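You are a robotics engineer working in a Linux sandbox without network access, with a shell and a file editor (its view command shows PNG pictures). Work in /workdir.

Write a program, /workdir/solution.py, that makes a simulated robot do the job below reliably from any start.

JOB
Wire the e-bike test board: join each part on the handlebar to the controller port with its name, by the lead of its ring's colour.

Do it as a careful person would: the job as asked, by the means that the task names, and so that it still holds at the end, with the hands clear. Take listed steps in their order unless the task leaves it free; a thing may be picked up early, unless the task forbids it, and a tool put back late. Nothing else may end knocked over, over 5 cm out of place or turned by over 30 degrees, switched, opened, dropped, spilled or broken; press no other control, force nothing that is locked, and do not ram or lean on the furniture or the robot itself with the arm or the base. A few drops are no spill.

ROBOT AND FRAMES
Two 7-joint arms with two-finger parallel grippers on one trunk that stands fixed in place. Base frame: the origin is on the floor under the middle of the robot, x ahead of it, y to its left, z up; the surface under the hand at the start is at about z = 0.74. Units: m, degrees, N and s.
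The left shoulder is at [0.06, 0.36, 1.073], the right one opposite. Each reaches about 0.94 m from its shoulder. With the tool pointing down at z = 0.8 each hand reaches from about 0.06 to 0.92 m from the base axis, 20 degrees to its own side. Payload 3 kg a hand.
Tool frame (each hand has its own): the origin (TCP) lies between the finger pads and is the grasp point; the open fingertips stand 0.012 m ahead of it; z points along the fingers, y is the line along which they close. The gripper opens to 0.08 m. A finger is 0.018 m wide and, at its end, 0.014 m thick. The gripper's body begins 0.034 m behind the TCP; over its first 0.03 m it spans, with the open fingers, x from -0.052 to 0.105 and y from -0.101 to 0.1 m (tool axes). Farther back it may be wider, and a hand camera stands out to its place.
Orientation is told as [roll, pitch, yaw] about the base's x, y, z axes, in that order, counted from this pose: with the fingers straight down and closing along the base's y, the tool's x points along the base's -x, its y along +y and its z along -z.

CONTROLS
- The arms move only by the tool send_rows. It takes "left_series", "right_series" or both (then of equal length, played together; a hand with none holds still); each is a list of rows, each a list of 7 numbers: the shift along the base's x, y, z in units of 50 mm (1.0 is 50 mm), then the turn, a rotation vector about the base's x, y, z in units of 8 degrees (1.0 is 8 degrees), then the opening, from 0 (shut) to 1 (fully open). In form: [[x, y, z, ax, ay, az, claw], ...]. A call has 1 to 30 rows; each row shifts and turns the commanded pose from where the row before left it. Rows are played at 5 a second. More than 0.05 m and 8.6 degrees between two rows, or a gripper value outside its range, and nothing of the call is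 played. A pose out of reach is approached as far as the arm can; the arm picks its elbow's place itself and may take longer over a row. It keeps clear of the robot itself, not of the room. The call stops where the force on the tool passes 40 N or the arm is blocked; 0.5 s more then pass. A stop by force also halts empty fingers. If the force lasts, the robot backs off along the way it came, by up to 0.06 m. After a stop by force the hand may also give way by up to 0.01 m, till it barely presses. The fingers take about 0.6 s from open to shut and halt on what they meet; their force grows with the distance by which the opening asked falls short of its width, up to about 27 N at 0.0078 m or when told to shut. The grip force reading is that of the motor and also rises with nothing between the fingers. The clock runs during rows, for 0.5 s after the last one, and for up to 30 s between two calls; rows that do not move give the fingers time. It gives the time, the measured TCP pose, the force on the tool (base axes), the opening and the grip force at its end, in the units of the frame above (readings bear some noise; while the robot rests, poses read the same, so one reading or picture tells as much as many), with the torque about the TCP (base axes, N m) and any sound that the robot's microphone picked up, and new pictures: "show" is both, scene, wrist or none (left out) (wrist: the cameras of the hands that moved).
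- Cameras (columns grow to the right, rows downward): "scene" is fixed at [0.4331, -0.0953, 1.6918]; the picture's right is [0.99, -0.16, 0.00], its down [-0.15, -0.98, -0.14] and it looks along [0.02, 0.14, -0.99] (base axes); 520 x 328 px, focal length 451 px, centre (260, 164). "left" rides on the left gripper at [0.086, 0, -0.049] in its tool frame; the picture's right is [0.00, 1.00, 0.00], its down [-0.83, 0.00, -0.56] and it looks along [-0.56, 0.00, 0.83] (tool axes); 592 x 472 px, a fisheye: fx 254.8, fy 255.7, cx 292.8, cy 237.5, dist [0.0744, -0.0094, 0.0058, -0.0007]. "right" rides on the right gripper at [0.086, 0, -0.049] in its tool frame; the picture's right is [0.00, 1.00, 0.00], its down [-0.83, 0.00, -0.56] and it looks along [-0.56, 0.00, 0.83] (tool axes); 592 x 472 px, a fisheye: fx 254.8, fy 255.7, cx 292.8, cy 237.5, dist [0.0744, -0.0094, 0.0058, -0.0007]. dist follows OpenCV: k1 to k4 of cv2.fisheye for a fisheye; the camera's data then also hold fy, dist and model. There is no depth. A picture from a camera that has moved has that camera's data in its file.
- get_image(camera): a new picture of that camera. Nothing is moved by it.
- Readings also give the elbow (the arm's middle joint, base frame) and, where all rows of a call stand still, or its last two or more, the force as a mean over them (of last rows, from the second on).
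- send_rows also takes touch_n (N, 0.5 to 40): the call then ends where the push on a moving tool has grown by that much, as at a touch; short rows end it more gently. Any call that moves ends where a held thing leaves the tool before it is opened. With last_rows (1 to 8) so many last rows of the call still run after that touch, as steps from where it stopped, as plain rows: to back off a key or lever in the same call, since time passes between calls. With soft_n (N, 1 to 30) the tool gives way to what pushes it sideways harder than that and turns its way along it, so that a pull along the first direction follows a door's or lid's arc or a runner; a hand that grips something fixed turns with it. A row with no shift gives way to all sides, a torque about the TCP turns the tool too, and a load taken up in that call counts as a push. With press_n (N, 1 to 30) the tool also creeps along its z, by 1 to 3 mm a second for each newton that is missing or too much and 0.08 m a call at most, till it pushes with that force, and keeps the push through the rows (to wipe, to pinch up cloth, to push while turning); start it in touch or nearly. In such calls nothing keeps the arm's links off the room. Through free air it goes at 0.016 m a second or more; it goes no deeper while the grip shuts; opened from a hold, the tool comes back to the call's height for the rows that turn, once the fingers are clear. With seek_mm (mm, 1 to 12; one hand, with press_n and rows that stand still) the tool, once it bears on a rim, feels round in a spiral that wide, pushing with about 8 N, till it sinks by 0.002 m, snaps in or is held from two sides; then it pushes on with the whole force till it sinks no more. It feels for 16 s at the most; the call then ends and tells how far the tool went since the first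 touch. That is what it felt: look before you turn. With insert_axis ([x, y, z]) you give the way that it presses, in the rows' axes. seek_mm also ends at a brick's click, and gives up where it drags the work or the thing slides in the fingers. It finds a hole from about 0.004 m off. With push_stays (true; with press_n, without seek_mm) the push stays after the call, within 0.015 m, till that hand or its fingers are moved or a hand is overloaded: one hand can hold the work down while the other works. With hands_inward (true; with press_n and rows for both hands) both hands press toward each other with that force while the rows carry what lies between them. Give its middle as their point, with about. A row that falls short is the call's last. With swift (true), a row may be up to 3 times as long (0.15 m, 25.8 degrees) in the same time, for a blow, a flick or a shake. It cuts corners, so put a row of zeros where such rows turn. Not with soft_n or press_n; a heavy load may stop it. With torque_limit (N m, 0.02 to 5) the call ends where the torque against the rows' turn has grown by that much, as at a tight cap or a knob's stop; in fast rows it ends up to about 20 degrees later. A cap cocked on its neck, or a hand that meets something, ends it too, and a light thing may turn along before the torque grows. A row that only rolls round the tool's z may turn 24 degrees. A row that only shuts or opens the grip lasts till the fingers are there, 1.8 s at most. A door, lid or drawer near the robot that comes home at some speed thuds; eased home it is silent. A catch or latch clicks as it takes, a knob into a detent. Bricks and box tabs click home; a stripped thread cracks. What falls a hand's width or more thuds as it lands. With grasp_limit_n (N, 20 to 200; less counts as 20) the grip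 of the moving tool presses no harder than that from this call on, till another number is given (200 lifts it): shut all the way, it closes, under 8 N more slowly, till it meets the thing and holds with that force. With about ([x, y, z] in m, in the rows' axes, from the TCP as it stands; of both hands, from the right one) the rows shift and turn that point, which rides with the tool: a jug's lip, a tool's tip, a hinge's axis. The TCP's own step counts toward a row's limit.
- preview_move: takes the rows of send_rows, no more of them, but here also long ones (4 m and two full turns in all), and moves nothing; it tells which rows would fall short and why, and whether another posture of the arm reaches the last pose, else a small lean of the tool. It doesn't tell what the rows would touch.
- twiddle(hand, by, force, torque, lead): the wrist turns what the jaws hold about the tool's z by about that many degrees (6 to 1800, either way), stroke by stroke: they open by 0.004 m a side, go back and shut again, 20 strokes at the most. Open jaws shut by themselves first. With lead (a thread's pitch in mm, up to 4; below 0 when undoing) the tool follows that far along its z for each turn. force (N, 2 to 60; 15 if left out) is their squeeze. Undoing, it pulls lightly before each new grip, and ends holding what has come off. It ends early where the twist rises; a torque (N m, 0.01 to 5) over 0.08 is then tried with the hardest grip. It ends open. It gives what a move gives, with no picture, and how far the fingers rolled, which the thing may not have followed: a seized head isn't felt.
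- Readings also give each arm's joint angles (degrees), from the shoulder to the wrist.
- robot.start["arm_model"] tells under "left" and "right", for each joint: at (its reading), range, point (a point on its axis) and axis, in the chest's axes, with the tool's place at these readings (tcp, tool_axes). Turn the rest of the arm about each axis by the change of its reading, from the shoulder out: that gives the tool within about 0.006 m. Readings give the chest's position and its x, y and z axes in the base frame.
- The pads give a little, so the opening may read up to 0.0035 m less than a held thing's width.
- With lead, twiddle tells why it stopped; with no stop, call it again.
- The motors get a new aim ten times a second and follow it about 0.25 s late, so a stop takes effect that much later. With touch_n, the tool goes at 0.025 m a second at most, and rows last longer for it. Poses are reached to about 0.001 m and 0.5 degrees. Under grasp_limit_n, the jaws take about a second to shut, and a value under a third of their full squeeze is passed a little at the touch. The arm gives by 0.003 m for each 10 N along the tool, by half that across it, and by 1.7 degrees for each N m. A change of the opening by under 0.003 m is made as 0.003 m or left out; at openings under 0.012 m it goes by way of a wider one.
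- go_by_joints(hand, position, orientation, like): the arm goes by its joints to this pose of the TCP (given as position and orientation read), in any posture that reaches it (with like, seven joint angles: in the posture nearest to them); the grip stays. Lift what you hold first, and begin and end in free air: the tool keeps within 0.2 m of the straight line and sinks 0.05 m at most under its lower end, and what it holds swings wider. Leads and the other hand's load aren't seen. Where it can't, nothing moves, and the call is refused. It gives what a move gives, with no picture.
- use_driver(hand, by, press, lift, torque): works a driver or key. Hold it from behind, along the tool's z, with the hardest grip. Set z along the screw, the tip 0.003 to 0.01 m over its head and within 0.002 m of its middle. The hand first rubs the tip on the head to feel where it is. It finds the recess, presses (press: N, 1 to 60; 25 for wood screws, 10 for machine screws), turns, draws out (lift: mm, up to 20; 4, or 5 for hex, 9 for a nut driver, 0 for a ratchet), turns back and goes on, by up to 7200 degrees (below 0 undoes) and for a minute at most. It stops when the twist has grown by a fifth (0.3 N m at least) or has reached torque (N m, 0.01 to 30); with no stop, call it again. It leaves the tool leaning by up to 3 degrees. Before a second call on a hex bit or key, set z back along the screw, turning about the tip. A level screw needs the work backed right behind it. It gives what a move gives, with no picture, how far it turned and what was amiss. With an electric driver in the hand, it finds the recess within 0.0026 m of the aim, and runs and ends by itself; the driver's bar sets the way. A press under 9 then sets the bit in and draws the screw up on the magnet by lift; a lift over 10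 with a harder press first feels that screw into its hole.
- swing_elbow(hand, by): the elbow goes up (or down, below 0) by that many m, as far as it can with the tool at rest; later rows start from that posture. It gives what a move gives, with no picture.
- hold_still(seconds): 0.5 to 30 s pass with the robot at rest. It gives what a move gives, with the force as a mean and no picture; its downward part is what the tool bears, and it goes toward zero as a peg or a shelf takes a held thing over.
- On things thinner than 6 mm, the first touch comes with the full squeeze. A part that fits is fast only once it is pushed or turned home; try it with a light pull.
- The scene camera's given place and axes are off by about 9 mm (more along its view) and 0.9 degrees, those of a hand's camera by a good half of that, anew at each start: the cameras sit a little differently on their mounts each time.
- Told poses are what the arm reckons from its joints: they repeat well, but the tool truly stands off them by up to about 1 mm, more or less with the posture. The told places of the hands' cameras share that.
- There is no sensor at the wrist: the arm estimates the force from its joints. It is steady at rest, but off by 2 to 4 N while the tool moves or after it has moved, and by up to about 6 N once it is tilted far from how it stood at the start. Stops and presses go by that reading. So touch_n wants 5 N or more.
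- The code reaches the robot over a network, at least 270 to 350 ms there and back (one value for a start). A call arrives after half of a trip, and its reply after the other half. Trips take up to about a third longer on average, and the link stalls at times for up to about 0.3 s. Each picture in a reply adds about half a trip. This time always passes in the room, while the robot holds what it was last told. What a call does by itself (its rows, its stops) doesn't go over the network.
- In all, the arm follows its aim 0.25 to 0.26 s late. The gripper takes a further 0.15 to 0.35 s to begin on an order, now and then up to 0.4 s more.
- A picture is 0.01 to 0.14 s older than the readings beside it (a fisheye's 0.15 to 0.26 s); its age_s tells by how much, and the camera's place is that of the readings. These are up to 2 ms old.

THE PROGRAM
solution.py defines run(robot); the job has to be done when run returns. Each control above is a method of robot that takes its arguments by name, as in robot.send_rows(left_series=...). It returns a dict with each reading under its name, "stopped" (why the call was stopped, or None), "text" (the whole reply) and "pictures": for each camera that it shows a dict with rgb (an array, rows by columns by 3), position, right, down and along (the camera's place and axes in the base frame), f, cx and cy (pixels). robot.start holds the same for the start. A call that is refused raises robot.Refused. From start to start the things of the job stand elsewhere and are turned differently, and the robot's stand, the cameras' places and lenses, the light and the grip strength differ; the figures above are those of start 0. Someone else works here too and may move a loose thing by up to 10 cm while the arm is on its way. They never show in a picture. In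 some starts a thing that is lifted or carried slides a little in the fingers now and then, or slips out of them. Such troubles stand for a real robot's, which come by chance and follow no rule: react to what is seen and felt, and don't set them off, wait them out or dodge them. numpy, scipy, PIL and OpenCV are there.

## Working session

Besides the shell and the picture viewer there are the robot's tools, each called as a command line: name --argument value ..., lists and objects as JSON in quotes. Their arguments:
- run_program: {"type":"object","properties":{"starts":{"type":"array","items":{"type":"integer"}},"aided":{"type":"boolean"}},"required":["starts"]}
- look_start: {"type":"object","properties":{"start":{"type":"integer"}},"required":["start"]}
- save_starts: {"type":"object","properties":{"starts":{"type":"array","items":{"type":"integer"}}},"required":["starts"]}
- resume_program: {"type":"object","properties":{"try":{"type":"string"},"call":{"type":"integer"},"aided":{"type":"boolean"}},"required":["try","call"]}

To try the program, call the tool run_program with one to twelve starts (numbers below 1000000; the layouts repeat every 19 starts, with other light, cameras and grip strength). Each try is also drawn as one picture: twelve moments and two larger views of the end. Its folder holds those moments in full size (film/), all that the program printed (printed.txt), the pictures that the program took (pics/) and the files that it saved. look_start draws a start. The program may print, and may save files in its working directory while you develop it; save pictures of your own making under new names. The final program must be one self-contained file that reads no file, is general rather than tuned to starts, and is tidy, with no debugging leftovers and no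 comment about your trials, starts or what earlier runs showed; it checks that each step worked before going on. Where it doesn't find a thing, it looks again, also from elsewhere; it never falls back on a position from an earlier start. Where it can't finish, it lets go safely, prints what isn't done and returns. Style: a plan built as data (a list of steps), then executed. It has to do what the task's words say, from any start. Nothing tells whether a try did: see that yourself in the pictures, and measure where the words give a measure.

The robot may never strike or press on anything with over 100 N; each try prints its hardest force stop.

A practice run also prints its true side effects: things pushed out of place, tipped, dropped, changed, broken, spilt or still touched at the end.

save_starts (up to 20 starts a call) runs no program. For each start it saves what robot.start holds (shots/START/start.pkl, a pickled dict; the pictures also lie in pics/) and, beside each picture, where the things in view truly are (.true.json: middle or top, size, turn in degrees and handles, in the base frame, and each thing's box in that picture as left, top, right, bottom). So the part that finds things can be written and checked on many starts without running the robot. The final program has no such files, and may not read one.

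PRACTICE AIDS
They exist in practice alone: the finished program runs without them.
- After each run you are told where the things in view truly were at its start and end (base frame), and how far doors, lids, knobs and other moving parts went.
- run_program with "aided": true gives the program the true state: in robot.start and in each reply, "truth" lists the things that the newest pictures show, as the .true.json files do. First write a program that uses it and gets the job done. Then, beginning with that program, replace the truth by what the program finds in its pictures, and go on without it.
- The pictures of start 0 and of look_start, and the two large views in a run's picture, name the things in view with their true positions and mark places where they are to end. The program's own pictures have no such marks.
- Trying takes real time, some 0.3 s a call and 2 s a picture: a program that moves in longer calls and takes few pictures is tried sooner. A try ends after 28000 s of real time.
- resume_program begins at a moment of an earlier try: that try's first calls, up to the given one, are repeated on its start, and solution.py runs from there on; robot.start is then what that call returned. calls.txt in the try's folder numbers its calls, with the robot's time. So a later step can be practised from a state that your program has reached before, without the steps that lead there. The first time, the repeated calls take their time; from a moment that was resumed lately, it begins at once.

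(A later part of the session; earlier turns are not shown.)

View /workdir/v/m.png

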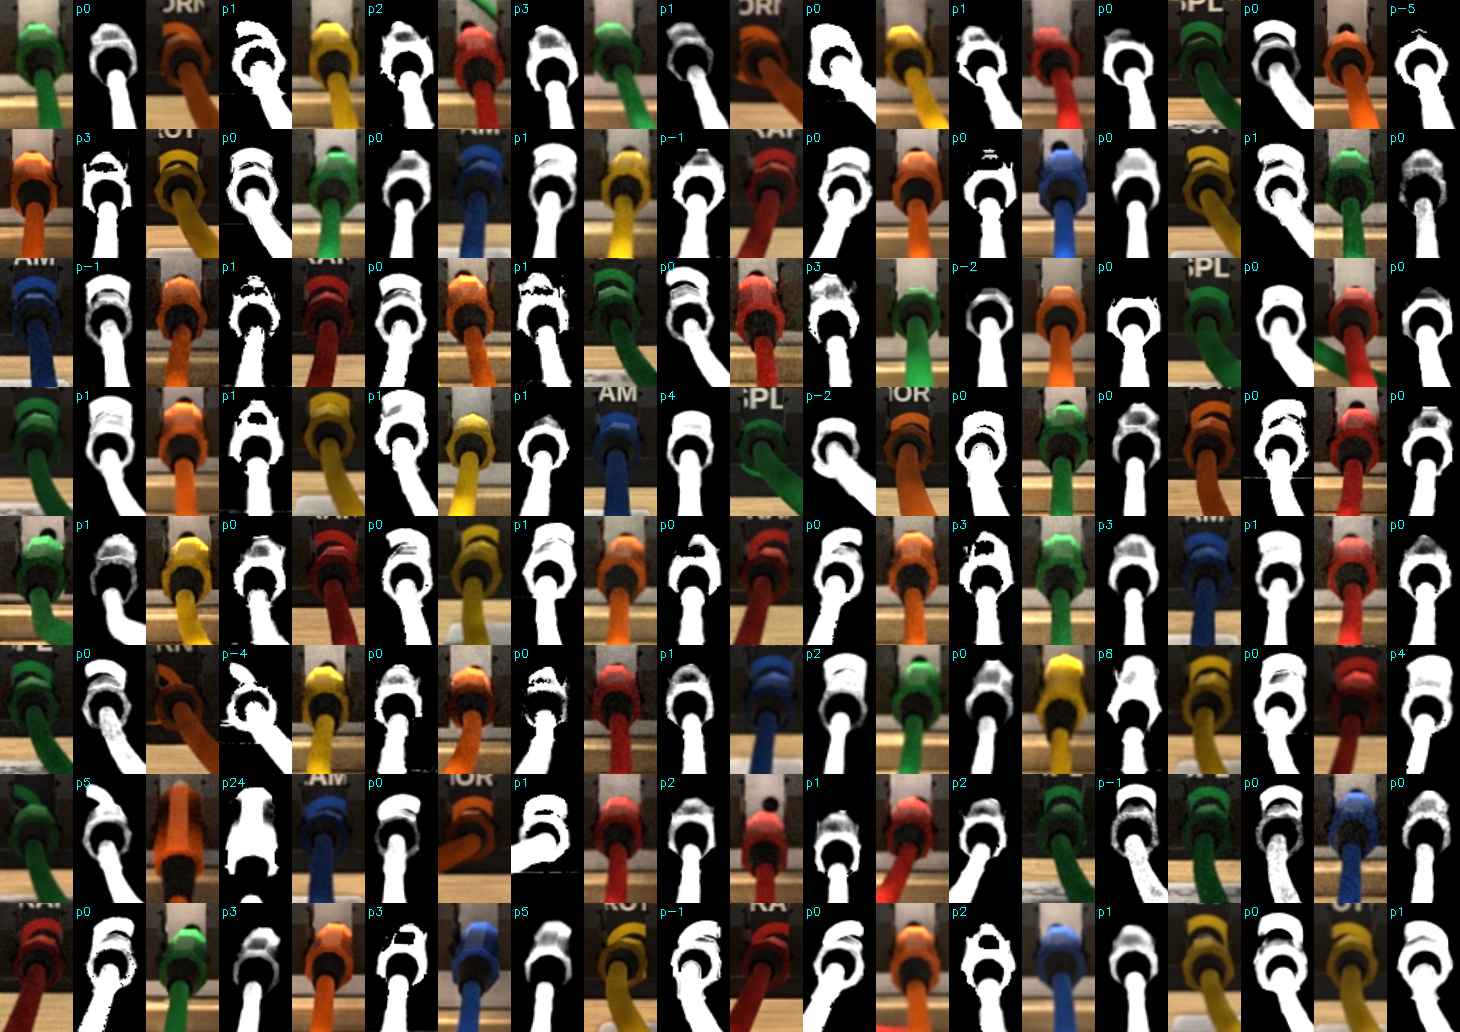

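```bash
cd /workdir; ls; wc -l src/*; cat src/p1_base.py
```

```text
ba0.py
build.py
cal0.pkl
cal7.pkl
coarse.pkl
dev.py
e1.py
e2.py
edit.py
geo.py
hd.py
he.py
holds.pkl
hv.py
lib0.py
lib1.py
mont.py
mont2.py
pics
runs
shots
showlog.py
solution.py
src
src_bak1
st.py
st2.py
st3.py
start0
t_cal.py
t_cal2.py
t_cal3.py
t_coarse.py
t_col.py
t_grasp.py
t_hand.py
t_plan.py
t_plugs.py
t_read.py
t_score.py
tl.py
v
vw.py
xb.sh
   35 src/dev_rec.py
  256 src/p1_base.py
   76 src/p2_board.py
   74 src/p3_read.py
  218 src/p4_leads.py
  194 src/p5_grasp.py
  457 src/p6_bench.py
   15 src/x_dbg.py
   18 src/x_ins.py
   26 src/x_lay.py
   20 src/x_lay2.py
    7 src/x_see.py
   30 src/x_survey.py
 1426 total
"""Wire the e-bike test board with the right arm.

All geometry is in the board frame: the origin lies on the table under the controller's middle port,
u runs to the right along the board, n into the board and z up. A tool pose is (u, n, z, heading, lean):
the heading (degrees from +u) is where a held plug points, and a lean tips the fingertips that way.
"""
import itertools
import math
from dataclasses import dataclass, field

import cv2
import numpy as np
from scipy import ndimage, optimize, spatial
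from scipy.spatial.transform import Rotation

U, N, Z = np.eye(3)

# The board.
TABLE_HEIGHT = 0.74
PORTS = np.array([[0.040 * i, 0.0, 0.040] for i in range(-2, 3)])
RINGS = np.array([[0.095 * i, 0.0523, 0.095] for i in range(-2, 3)])
MARKS = np.vstack([PORTS, RINGS])
FACING = 90.0

FULL_OPENING = 0.08


class Trouble(Exception):
    """A step did not work."""


def unit(vector):
    return vector / np.linalg.norm(vector, axis=-1, keepdims=True)


def wrap(degrees):
    return (degrees + 180.0) % 360.0 - 180.0


def ramp(x, zero, one):
    return np.clip((x - zero) / (one - zero), 0.0, 1.0)


def direction(heading, pitch=0.0):
    h, p = math.radians(heading), math.radians(pitch)
    return np.array([math.cos(h) * math.cos(p), math.sin(h) * math.cos(p), math.sin(p)])


def tool_axes(heading, lean, roll=0.0):
    return Rotation.from_euler("xyz", [roll, -lean, heading], degrees=True).as_matrix() @ np.diag([-1.0, 1.0, -1.0])


def raised(pose, height):
    return np.r_[pose[:2], max(pose[2], height), pose[3:]]


def shifted(pose, shift):
    return np.r_[pose[:3] + shift, pose[3:]]


class Frame:
    """An upright frame, given by its origin and yaw in the robot's base frame."""

    def __init__(self, origin=(0.0, 0.0, 0.0), yaw=0.0):
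        self.origin, self.yaw = np.array(origin, float), float(yaw)
        self.axes = Rotation.from_euler("z", yaw, degrees=True).as_matrix()

    def to_base(self, points):
        return np.asarray(points) @ self.axes.T + self.origin

    def from_base(self, points):
        return (np.asarray(points) - self.origin) @ self.axes


# ---------------------------------------------------------------------------------------------- cameras

class View:
    """A picture with its camera placed in a frame. `mount` corrects the camera's told place and axes."""

    def __init__(self, picture, frame, mount=np.zeros(6)):
        told = np.array([picture["right"], picture["down"], picture["along"]], float)
        self.rgb = picture["rgb"]
        self.position = frame.from_base(picture["position"] + mount[:3] @ told)
        self.axes = Rotation.from_rotvec(mount[3:]).as_matrix().T @ told @ frame.axes
        self.focal = (float(picture["f"]), float(picture.get("fy", picture["f"])))
        self.centre = (float(picture["cx"]), float(picture["cy"]))
        self.fisheye = [float(k) for k in picture["dist"]] if "dist" in picture else None

    def stretch(self, angle):
        k, square = self.fisheye, angle * angle
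        return 1 + square * (k[0] + square * (k[1] + square * (k[2] + square * k[3])))

    def project(self, points):
        points = np.asarray(points)
        kind = np.float32 if points.dtype == np.float32 else float
        local = (points - self.position.astype(kind)) @ self.axes.T.astype(kind)
        x, y, depth = local[..., 0], local[..., 1], local[..., 2]
        if self.fisheye:
            radius = np.maximum(np.hypot(x, y), 1e-9)
            angle = np.minimum(np.arctan2(radius, depth), 1.5)
            scale = angle * self.stretch(angle) / radius
        else:
            scale = 1 / depth
        return np.stack([self.centre[0] + self.focal[0] * scale * x, self.centre[1] + self.focal[1] * scale * y], -1)

    def sample(self, points, image=None, outside=0):
        """The picture (or an image of its size) at a 2-D array of 3-D points."""
        pixels = self.project(points).astype(np.float32)
        return cv2.remap(self.rgb if image is None else image, pixels, None, cv2.INTER_LINEAR,
                         borderValue=(outside,) * 4)


def plane(origin, across, along, xs, ys):
    """A grid of points; its columns run over xs and its rows over ys."""
    return origin + xs[None, :, None] * across + ys[:, None, None] * along


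def span(half, step):
    count = round(half / step)
    return np.arange(-count, count + 1) * step


# -------------------------------------------------------------------------------------------------- arm

class Arm:
    """One arm, moved through poses of `frame`. It keeps track of the commanded pose."""
    ROW_TIME = 0.2
    ROWS_PER_CALL = 30
    REST, REST_JOINTS = [0.66, -0.15, 1.04], [19, 15, 0, 105, 0, 58, -26]

    def __init__(self, robot, side):
        self.robot, self.side = robot, side
        self.frame = Frame()
        self.reply = robot.start
        self.opening = FULL_OPENING
        self.heard = ""
        self.aim = np.zeros(6)
        self.aim = self.reading()
        model = robot.start["arm_model"][side]
        self.shoulder = np.array(robot.start["chest position"]) + model["point"][0]

    def reading(self):
        """The measured (x, y, z, yaw, lean, roll) in the base frame."""
        roll, pitch, yaw = self.reply[self.side + "_orientation"]
        return np.r_[self.reply[self.side + "_position"], self.aim[3] + wrap(yaw - self.aim[3]), -pitch, roll]

    @property
    def pose(self):
        now = self.reading()
        return np.r_[self.frame.from_base(now[:3]), now[3] - self.frame.yaw, now[4]]

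    @property
    def axes(self):
        return self.frame.axes.T @ tool_axes(*self.reading()[3:])

    @property
    def width(self):
        return self.reply[self.side + "_gripper_width"]

    def wrist(self, pose):
        """From the shoulder to the middle of the wrist, in the base frame."""
        along = self.frame.axes @ tool_axes(*pose[3:])[:, 2]
        flange = self.frame.to_base(pose[:3]) - 0.207 * along - self.shoulder
        return flange - 0.088 * unit(flange - (flange @ along) * along)

    def middle_heading(self, pose):
        """The heading at which the last joint is about in the middle of its range."""
        x, y, _ = self.wrist(pose)
        return math.degrees(math.atan2(y, x)) + 45.0 - self.frame.yaw

    def nearest_heading(self, pose):
        middle = self.middle_heading(pose)
        return middle + wrap(pose[3] - middle)

    def reaches(self, pose):
        return np.linalg.norm(self.wrist(pose)) < 0.7 and abs(pose[3] - self.middle_heading(pose)) < 150

    def within_reach(self, pose):
        """The pose, drawn toward the shoulder as far as needed."""
        pose = np.array(pose, float)
        while np.linalg.norm(self.wrist(pose)) > 0.7:
            pose[:2] -= 0.005 * unit((self.wrist(pose) @ self.frame.axes)[:2])
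        return pose

    def is_at_aim(self):
        miss = np.abs(self.reading() - self.aim)
        return miss[:3].max() < 0.004 and miss[3:].max() < 2.5

    def play(self, rows, **options):
        self.reply = self.robot.send_rows(**{self.side + "_series": rows}, **options)
        self.heard += "".join(line for line in self.reply["text"].splitlines() if line.startswith("heard"))

    def send(self, rows, **options):
        """Play rows; tells whether the tool got to their end."""
        self.play(rows, **options)
        if not (self.reply["stopped"] or options or self.is_at_aim()):
            self.play(self.rest(2))
        arrived = not self.reply["stopped"] and self.is_at_aim()
        if not arrived:
            self.aim = self.reading()
        return arrived

    def push(self, along, force, seconds, **options):
        """Press along a direction of the frame."""
        self.play(self.rest(round(seconds / self.ROW_TIME)), press_n=force, insert_axis=(self.frame.axes @ along).tolist(),
                  **options)
        self.aim = self.reading()

    def withdraw(self, *shifts, speed):
        """Leave a contact for free air, where the reading tells the commanded pose again."""
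        pose = self.pose
        self.move(*(shifted(pose, shift) for shift in shifts), speed=speed)
        self.aim = self.reading()

    def rest(self, count):
        return [[0.0] * 6 + [self.opening / FULL_OPENING]] * count

    def grip(self, opening):
        self.opening = opening
        self.send(self.rest(3))

    def move(self, *poses, speed=0.2, turn=38.0, **options):
        """Go through the poses, easing in and out; tells whether it got to the last one."""
        knots = np.array([self.aim] + [np.r_[self.frame.to_base(p[:3]), p[3] + self.frame.yaw, p[4], 0.0]
                                       for p in poses])
        legs = np.diff(knots, axis=0)
        times = np.maximum(np.linalg.norm(legs[:, :3], axis=1) / speed, np.linalg.norm(legs[:, 3:], axis=1) / turn)
        times = np.r_[0.0, np.cumsum(times + 1e-6)]
        pace = np.r_[0.5, np.ones(max(0, math.ceil(times[-1] / self.ROW_TIME) - 1)), 0.5]
        clock = np.r_[0.0, np.cumsum(pace)] * times[-1] / pace.sum()
        path = np.stack([np.interp(clock, times, column) for column in knots.T], 1)
        rows = []
        for here, there in zip(path, path[1:]):
            spin = Rotation.from_matrix(tool_axes(*there[3:]) @ tool_axes(*here[3:]).T).as_rotvec(degrees=True)
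            rows.append(np.r_[(there[:3] - here[:3]) / 0.05, spin / 8, self.opening / FULL_OPENING].tolist())
        rows += self.rest(1)
        for first in range(0, len(rows), self.ROWS_PER_CALL):
            self.aim = path[min(first + self.ROWS_PER_CALL, len(path) - 1)]
            if not self.send(rows[first:first + self.ROWS_PER_CALL], **options):
                return False
        return True

    def unwind(self):
        """Bring the elbow back up and the joints back to their middles, in free air."""
        self.move(np.r_[self.frame.from_base(self.REST), 45.0 - self.frame.yaw, 0.0])
        if np.abs(np.subtract(self.reply[self.side + "_joint angles"], self.REST_JOINTS)).max() > 20:
            try:
                self.reply = self.robot.go_by_joints(hand=self.side, position=self.REST, orientation=[0, 0, 45],
                                                     like=self.REST_JOINTS)
            except self.robot.Refused:
                self.reply = self.robot.swing_elbow(hand=self.side, by=0.3)
            self.aim = self.reading()

    def picture(self, camera=None):
        camera = camera or self.side
        return self.robot.get_image(camera=camera)["pictures"][camera]
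```

```bash
cd /workdir; cat src/p6_bench.py
```

```text
# ------------------------------------------------------------------------------------------------ steps

SEATS = MARKS - BODY_HALF * N
TRAVEL_HEIGHT = 0.2
RELEASE_OPENING = 0.02
PLUG_WIDTHS = (0.0105, 0.0128)
ON_THE_RIM = 0.006

ASIDE_POSES = [(0.25, 0.6, 1.1, 0, 0), (0.3, -0.6, 1.1, 0, 0)]
OVERVIEW_POSES = [(0.0, -0.09, 0.2, 90, 30), (0.06, -0.13, 0.22, 95, 30), (-0.06, -0.11, 0.18, 85, 35)]
READINGS = [[(-0.10, -0.04, 0.14, 70, 30), (0.0, -0.03, 0.125, 90, 32), (0.10, -0.04, 0.14, 110, 30)],
            [(0.07, -0.03, 0.13, 100, 35), (0.0, -0.05, 0.14, 90, 38), (-0.07, -0.03, 0.13, 80, 35)]]
SURVEYS = [[(0.27, -0.05, 0.21, 90, -18), (0.10, -0.15, 0.19, 90, 0), (-0.08, -0.03, 0.22, 90, -18)],
           [(0.36, -0.14, 0.22, 90, 0), (0.20, -0.03, 0.21, 90, -22), (0.02, -0.17, 0.22, 90, -8)],
           [(0.12, -0.04, 0.21, 90, -22), (-0.04, -0.18, 0.20, 90, -5), (-0.2, -0.04, 0.21, 90, -20)]]


def tilt_for(socket):
    """How far the hand leans on a plug so that it keeps off what stands above the socket."""
    return 20.0 if socket < len(PORTS) else 28.0


class Bench:
    """The right arm at the board, what it has found out, and the steps it can take."""

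    def __init__(self, robot):
        self.robot = robot
        self.arm = Arm(robot, "right")
        self.mount = np.zeros(6)
        self.pictures = []
        self.palette = None
        self.sockets = []
        self.snapped = set()
        self.seated = set()
        self.scene = None
        self.scene_is_fresh = False
        self.grasp = None
        self.hold = None

    # Moving and looking.

    def travel(self, pose):
        """Go to a pose with the empty hand, over the top of everything."""
        pose = self.arm.within_reach(pose)
        over = self.arm.within_reach(raised(pose, TRAVEL_HEIGHT))
        return self.arm.move(raised(self.arm.pose, TRAVEL_HEIGHT), over, pose)

    def carry(self, *poses, speed=0.16):
        """Go through poses with a plug in the fingers. A pose that the arm falls a little short of will do."""
        arm = self.arm
        poses = [arm.within_reach(pose) for pose in poses]
        arrived = arm.move(*poses, speed=speed)
        if not (arrived or arm.reply["stopped"]):
            nearest = np.argmin([np.linalg.norm(pose[:3] - arm.pose[:3]) for pose in poses])
            arrived = arm.move(*poses[nearest:], speed=speed / 2) or np.linalg.norm(poses[-1][:3] - arm.pose[:3]) < 0.01
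        if arm.width < PLUG_WIDTHS[0]:
            raise Trouble("the plug slipped out of the fingers")
        if not arrived:
            raise Trouble("the hand was held up on its way")

    def look(self):
        arm = self.arm
        return Look(arm.picture(), arm.frame, self.mount, self.palette, arm.pose[:3], arm.axes, arm.width)

    def calibrate(self, marks, *reaches):
        for reach in reaches:
            self.arm.frame, self.mount, agreeing = calibrate(self.pictures, self.arm.frame, self.mount, marks, reach)
        return agreeing

    def loose_ends(self, lead):
        return [socket for socket in self.sockets[lead] if socket not in self.seated]

    def anchor(self, lead):
        """Where the lead is already plugged in, or None."""
        return next((SEATS[socket] for socket in self.sockets[lead] if socket in self.seated), None)

    # Steps that only look.

    def find_board(self):
        """Find the board in the scene camera's picture, with first one arm out of the way and then both."""
        for arm, pose in zip((Arm(self.robot, "left"), self.arm), ASIDE_POSES):
            arm.move(pose)
            frame = locate_board(arm.picture("scene"))
            if frame is not None:
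                self.arm.frame = frame
                return
        raise Trouble("the board is not in sight")

    def find_sockets(self):
        rough = self.arm.frame
        for pose in OVERVIEW_POSES:
            self.arm.frame, self.mount = rough, np.zeros(6)
            self.travel(pose)
            self.pictures = [self.arm.picture()]
            self.calibrate(range(len(PORTS), len(MARKS)), 0.035)
            if self.calibrate(range(len(MARKS)), 0.008) >= 6:
                return
        raise Trouble("the ports and rings were not made out")

    def read_names(self):
        """Pair each part with the port of its name, and learn the rings' colours."""
        first = len(self.pictures)
        for poses in READINGS:
            for pose in poses:
                self.arm.move(pose)
                self.pictures.append(self.arm.picture())
            self.calibrate(range(len(MARKS)), 0.008, 0.003)
            views = [View(picture, self.arm.frame, self.mount) for picture in self.pictures[first:]]
            ports, margin = match_names(views)
            note("names", ports, round(margin, 2))
            if margin > (0.1 if poses is READINGS[-1] else 0.25):
                self.palette = Palette(views)
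                self.sockets = [(int(port), len(PORTS) + lead) for lead, port in enumerate(ports)]
                return
        raise Trouble("the names could not be told apart")

    def survey(self, poses):
        """Look the table over: which plugs are seated, and where the loose ones and the cables lie."""
        arm, shots = self.arm, []
        arm.move(raised(arm.pose, TRAVEL_HEIGHT))
        arm.opening = FULL_OPENING
        arm.unwind()
        for pose in poses:
            self.travel(pose)
            shots.append((arm.picture(), arm.reading()))
        if self.scene is None:
            self.pictures += [picture for picture, _ in shots]
            self.calibrate(range(len(MARKS)), 0.008, 0.003)
        looks = [Look(picture, arm.frame, self.mount, self.palette, arm.frame.from_base(pose[:3]),
                      arm.frame.axes.T @ tool_axes(*pose[3:]), FULL_OPENING) for picture, pose in shots]
        self.scene, self.scene_is_fresh, self.seated = Scene([], []), True, set()
        for lead, (points, radii) in enumerate(carve(looks, len(RINGS))):
            for socket in self.snapped.intersection(self.sockets[lead]):
                plug = fit_plug(looks, Plug(lead, SEATS[socket], FACING), spread=(0.006, 0.001, 0.001, 2.0, 2.0))
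                note("seat", lead, socket, True, plug.centre - SEATS[socket], plug.score)
                if plug.score > 0.12 and np.linalg.norm(plug.centre - SEATS[socket]) < 0.009:
                    self.seated.add(socket)
                    radii = radii * (np.linalg.norm(points - SEATS[socket], axis=1) > 0.022)
                    self.scene.fixtures.append((MARKS[socket] - (0.007, 0.04, 0.007), MARKS[socket] + (0.007, 0, 0.007)))
            self.scene.clouds.append(points)
            self.scene.plugs.append(find_plugs(looks, lead, points, radii, len(self.loose_ends(lead))))
        note("scene", self.scene, arm.frame, self.mount)

    def look_over(self):
        """Survey the table; a plug that seems to have left its socket is looked at again from elsewhere."""
        for poses in SURVEYS[:2]:
            self.survey(poses)
            if self.seated == self.snapped:
                break
        self.snapped = set(self.seated)

    def find_grasp(self, lead, tilt):
        for poses in SURVEYS:
            if not self.scene_is_fresh:
                self.survey(poses)
            self.scene_is_fresh = False
            grasp = choose_grasp(self.scene, lead, tilt, self.arm)
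            if grasp and (len(self.scene.plugs[lead]) == len(self.loose_ends(lead)) or grasp.cost < 5 or poses is SURVEYS[-1]):
                return grasp
        raise Trouble("no plug of it lies where the hand can take it")

    # Steps that handle a plug.

    def pick(self, grasp):
        arm, self.grasp = self.arm, grasp
        arm.opening = grasp.opening
        if not self.travel(shifted(grasp.pose, 0.055 * Z)):
            raise Trouble("the hand did not get over the plug")
        plug = fit_plug([self.look()], grasp.plug, spread=(0.005, 0.005, 0.0003, 10.0, 1.0))
        note("hover", grasp, plug)
        moved, side = plug.centre - grasp.plug.centre, direction(grasp.pose[3] + 90)
        if plug.score < 0.35 or np.linalg.norm(moved) > 0.006:
            raise Trouble("the plug is no longer where it was seen")
        pose = shifted(grasp.pose, (moved @ side) * side)
        arm.move(shifted(pose, 0.025 * Z), pose, speed=0.025, touch_n=7)
        if arm.pose[2] > pose[2] + 0.0045:
            raise Trouble("a finger came down on something")
        self.close_on(grasp.plug, PLUG_WIDTHS[1] if grasp.square else 0.03)

    def close_on(self, plug, widest):
        self.arm.grip(0.0)
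        if not PLUG_WIDTHS[0] < self.arm.width < widest:
            raise Trouble("the fingers did not close on the plug alone")
        self.hold = Hold.of(plug, self.arm.pose)

    def set_down(self, spot, heading):
        """Lay the held plug on the table and let go."""
        arm = self.arm
        pose = self.hold.pose(np.r_[spot, BODY_RADIUS], heading)
        pose[3] = arm.nearest_heading(pose)
        pose = arm.within_reach(pose)
        self.carry(raised(pose, arm.pose[2]), shifted(pose, 0.025 * Z))
        arm.move(shifted(pose, 0.001 * Z), speed=0.025, touch_n=7)
        self.release()

    def release(self):
        self.hold = None
        self.arm.grip(np.clip(self.arm.width + 0.006, RELEASE_OPENING, FULL_OPENING))

    def free_spot(self, lead, spots, wish, heading):
        """Of some places for a plug, one near `wish` that the hand reaches well and that is clear of the other leads."""
        others = np.vstack(self.scene.without([lead]).clouds + [np.ones((1, 3))])[:, :2]

        def merit(spot):
            clearance = min(np.linalg.norm(others - spot - ahead * direction(heading)[:2], axis=1).min()
                            for ahead in (-0.015, 0.0, 0.015))
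            reached = self.arm.reaches(np.r_[spot + 0.01 * direction(heading)[:2], 0.015, heading, tilt_for(0)])
            return reached + min(clearance, 0.035) - 0.1 * np.linalg.norm((spot - wish) * (1, 2))

        return max(np.array(spots), key=merit)

    def rest_free_end(self, flip=0):
        """Lay down the free end of a lead that is plugged in at its other end."""
        anchor = self.anchor(self.hold.lead)[:2]
        spots = [anchor + 0.27 * direction(angle)[:2] for angle in range(-36, -14, 3)]
        self.set_down(self.free_spot(self.hold.lead, spots, spots[3], 10), 10 + flip)

    def relocate(self, grasp):
        """Move a plug that was pinched anyhow to where it can be taken squarely."""
        lead, u = grasp.plug.lead, grasp.plug.centre[0]
        flip = 180 if abs(wrap(grasp.pose[3] - grasp.plug.heading)) > 90 else 0
        lanes = np.arange(-0.1, -0.165, -0.01)
        self.carry(*self.lift_out())
        if self.anchor(lead) is not None:
            self.rest_free_end(flip)
        elif self.scene.is_right_end(grasp.plug):
            spots = list(itertools.product(np.arange(0.24, 0.37, 0.02), lanes))
            self.set_down(self.free_spot(lead, spots, (np.clip(u + 0.05, 0.3, 0.36), -0.11), 0), flip)
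        else:
            spots = list(itertools.product(np.arange(-0.21, -0.09, 0.02), lanes))
            self.set_down(self.free_spot(lead, spots, (np.clip(u - 0.03, -0.21, -0.1), -0.135), 180), 180 - flip)

    def lift_out(self):
        """The first poses after a pick: up off the table, and out to where the hand can turn freely."""
        pose = raised(self.arm.pose, self.arm.pose[2] + 0.035)
        return [pose, np.r_[pose[0], min(pose[1], -0.105), pose[2:]]]

    def take(self, lead, tilt):
        """Take a loose plug squarely; one that lies awkwardly is first moved to a better place."""
        for _ in range(3):
            grasp = self.find_grasp(lead, tilt)
            self.pick(grasp)
            if grasp.square:
                return
            self.relocate(grasp)
        raise Trouble("its plug could not be laid so that the hand can take it squarely")

    def landing(self, port):
        """Where the hanging end is laid out from: far enough to the right for it to be dragged in."""
        for u in np.arange(MARKS[port][0] + 0.33, 0.0, -0.01):
            first = np.array([u + 0.05, -0.115, 0.34, 15, 50])
            if self.arm.reaches(first):
                return u, first

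    def draw_out(self, port):
        """Pull the lead out lengthwise from among the others, till it stands on its other end."""
        *_, out = start = self.lift_out()
        u, end = self.landing(port)
        if self.scene.is_right_end(self.grasp.plug):
            self.carry(*start, (max(out[0] + 0.02, u - 0.06), (out[1] - 0.115) / 2, 0.14, 0, 30), end)
        else:
            self.carry(*start, (min(out[0], -0.24), -0.115, 0.15, 180, 30), (-0.28, -0.11, 0.38, 170, 50))
            self.carry_over(port)

    def carry_over(self, port):
        """Carry the hanging lead high over the wired ones to the landing place."""
        _, end = self.landing(port)
        u = self.arm.pose[0]
        self.carry((u, -0.08, 0.49, min(self.arm.pose[3], 150), 50), (0.27, -0.09, 0.49, 40, 50), raised(end, 0.39), end,
                   speed=0.12)

    def unplug(self, socket, lead):
        """Take a seated plug out again."""
        arm, plug = self.arm, Plug(lead, SEATS[socket], FACING)
        pose = Hold(lead, 0.006, 0.0087, tilt_for(socket)).pose(plug.centre, FACING)
        arm.opening, self.scene_is_fresh = RELEASE_OPENING, False
        self.travel(shifted(pose, 0.06 * Z - 0.025 * N))
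        arm.move(shifted(pose, 0.025 * Z - 0.01 * N), pose, speed=0.025, touch_n=10)
        self.close_on(plug, PLUG_WIDTHS[1])
        self.snapped.discard(socket)
        self.seated.discard(socket)
        arm.withdraw(-0.03 * N, speed=0.02)
        self.carry(shifted(pose, 0.12 * Z - 0.06 * N))

    def lay_tail(self, port):
        """Let the other end come under the hand, lay it on the table, and drag it in to where it can stay."""
        u, end = self.landing(port)
        self.carry(raised(end, 0.372), speed=0.03)
        self.carry((u + 0.035, -0.085, 0.366, 50, 50), (u, -0.07, 0.358, 90, 50), speed=0.04)
        self.carry((u - 0.11, -0.06, 0.34, 120, 45), (u - 0.22, -0.065, 0.27, 140, 30), (u - 0.31, -0.065, 0.18, 140, 20),
                   (min(u - 0.33, MARKS[port][0] - 0.048), -0.065, 0.15, 140, 20), speed=0.11)

    def swing_in(self):
        """Lift the free end of a lead without pulling on the end that is plugged in."""
        pose, anchor = self.arm.pose, self.anchor(self.hold.lead)
        inward = unit((anchor - 0.08 * N - pose[:3]) * (1, 1, 0))
        low = raised(pose, pose[2] + 0.035)
        high = shifted(raised(pose, 0.15), 0.08 * inward)
        high[1] = min(high[1], -0.105)
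        self.carry(low, np.r_[low[0], min(low[1], -0.105), low[2:]], high)

    def clear_column(self, socket):
        """How far beside a socket the hand meets the fewest cables on its way down."""
        cables = np.vstack([cloud for lead, cloud in enumerate(self.scene.clouds) if lead != self.hold.lead])
        u, n, z = (cables - MARKS[socket]).T
        u = u[(n > -0.07) & (n < -0.005) & (z > 0.012)]
        return min(span(0.06, 0.005), key=lambda aside: ramp(abs(u - aside), 0.028, 0.012).sum() + 500 * abs(aside))

    def bring(self, socket):
        """Bring the held plug to just in front of a socket."""
        front = self.hold.pose(SEATS[socket] - 0.024 * N, FACING)
        column = shifted(front, self.clear_column(socket) * U)
        note("column", socket, column[0] - front[0])
        self.carry(shifted(raised(column, 0.15), -0.01 * N), shifted(column, 0.04 * Z))
        self.carry(shifted(column, 0.017 * Z), shifted(front, 0.017 * Z), front, speed=0.06)

    def push_home(self, socket, force, seek):
        """Push the held plug in, feeling for the hole first if its pin meets the rim; tells whether it snapped in."""
        arm, home = self.arm, self.hold.pose(SEATS[socket], FACING)
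        self.carry(shifted(home, -(PIN_LENGTH + 0.004) * N), speed=0.03)
        arm.heard = ""
        arm.push(N, 10, 2.0)
        note("touch", round(1e3 * (home[1] - arm.pose[1]), 1))
        if "snap" not in arm.heard and home[1] - arm.pose[1] > ON_THE_RIM:
            arm.push(N, force, 0.4, seek_mm=seek)
        if "snap" not in arm.heard and home[1] - arm.pose[1] <= ON_THE_RIM:
            arm.push(N, force, 1.2)
        note("seek", socket, home, arm.pose, home, arm.heard)
        return "snap" in arm.heard

    def plug_in(self, socket):
        for force, seek in ((24, 4), (27, 7), (30, 10)):
            note("hold", self.hold, self.arm.pose, self.arm.picture() and None)
            if self.push_home(socket, force, seek):
                self.snapped.add(socket)
                self.seated.add(socket)
                self.release()
                self.arm.withdraw(0.03 * Z - 0.012 * N, 0.1 * Z - 0.045 * N, speed=0.12)
                return
            self.arm.withdraw(-0.014 * N, speed=0.03)
        raise Trouble("the plug did not snap in")

    def lay_down(self):
        """Lay the held plug where its lead stays on the table."""
        lead, pose = self.hold.lead, self.arm.pose
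        self.carry(np.r_[pose[0], min(pose[1], -0.06), pose[2:]], raised(np.r_[pose[0], min(pose[1], -0.105), pose[2:]], 0.15))
        if self.anchor(lead) is not None:
            self.rest_free_end()
        else:
            self.carry_over(0)
            self.lay_tail(0)
            self.set_down((-0.11, -0.11), 170)

    def let_go(self):
        """After a step has failed: lay down what is still held, and get the hand clear."""
        arm = self.arm
        self.scene_is_fresh = False
        try:
            if self.hold and arm.width > PLUG_WIDTHS[0]:
                self.lay_down()
        except Trouble as trouble:
            print(f"While laying the plug down: {trouble}.")
        if arm.opening == 0.0:
            self.release()
        arm.move(raised(arm.pose, TRAVEL_HEIGHT))


# ------------------------------------------------------------------------------------------------- plan

@dataclass
class Step:
    action: callable
    arguments: tuple = ()
    lead: int = None


FIRST_STEPS = [Step(Bench.find_board), Step(Bench.find_sockets), Step(Bench.read_names)]
SETBACKS_PER_LEAD = 6


def lead_order(bench, leads, setbacks):
    """Leads that are half done come first, then those easiest to take with the ones before them out of the way."""
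    order, left = [], list(leads)

    def cost(lead):
        if bench.anchor(lead) is not None:
            return -20.0 + 10 * setbacks[lead]
        scene, port = bench.scene.without(order), bench.sockets[lead][0]
        grasp = choose_grasp(scene, lead, tilt_for(port), bench.arm)
        if grasp is None:
            return 20.0
        if not scene.is_right_end(grasp.plug):
            return -10.0 + grasp.cost + 2 * setbacks[lead]
        tail = MARKS[port] + (0.26, -0.145, -0.04)
        crowded = any((np.linalg.norm(cloud - tail, axis=1) < 0.03).any() for cloud in scene.without([lead]).clouds)
        return grasp.cost + 2 * setbacks[lead] + 3 * (RINGS[lead][0] > 0.15) + 8 * grasp.plug.centre[1] + crowded

    while left:
        order.append(min(left, key=cost))
        left.remove(order[-1])
    return order


def lead_steps(bench, lead):
    port, ring = bench.sockets[lead]
    ends = bench.loose_ends(lead)
    steps = []
    if len(ends) == 2:
        steps = [(Bench.take, lead, tilt_for(port)), (Bench.draw_out, port)]
    elif not choose_grasp(bench.scene, lead, tilt_for(ends[0]), bench.arm):
        steps = [(Bench.unplug, port + ring - ends[0], lead), (Bench.carry_over, port)]
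    if steps:
        steps += [(Bench.lay_tail, port), (Bench.bring, port), (Bench.plug_in, port)]
    last = ring if steps else ends[0]
    steps += [(Bench.take, lead, tilt_for(last)), (Bench.swing_in,), (Bench.bring, last), (Bench.plug_in, last)]
    return [Step(action, tuple(arguments), lead) for action, *arguments in steps]


def wiring_plan(bench, setbacks):
    """The steps for all that is still to be wired."""
    leads = [lead for lead in range(len(RINGS)) if bench.loose_ends(lead) and setbacks[lead] < SETBACKS_PER_LEAD]
    return [step for lead in lead_order(bench, leads, setbacks) for step in lead_steps(bench, lead)]


def execute(bench, plan):
    """Carry out a plan; gives the step that failed, or None."""
    for step in plan:
        try:
            note("step", step)
            step.action(bench, *step.arguments)
        except (Trouble, bench.robot.Refused) as trouble:
            subject = "the board" if step.lead is None else f"the {bench.palette.names[step.lead]} lead"
            print(f"Setback with {subject} ({step.action.__name__}): {trouble}.")
            bench.let_go()
            return step
    return None


def run(robot):
    bench = Bench(robot)
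    if execute(bench, FIRST_STEPS):
        print("Not done: no lead is wired.")
        return
    setbacks = [0] * len(RINGS)
    while True:
        bench.look_over()
        plan = wiring_plan(bench, setbacks)
        if not plan:
            break
        failed = execute(bench, plan)
        if failed:
            setbacks[failed.lead] += 1
    bench.arm.unwind()
    unfinished = [name for lead, name in enumerate(bench.palette.names) if bench.loose_ends(lead)]
    print(f"Not done: the leads {', '.join(unfinished)}." if unfinished else "All five leads are wired.")
```

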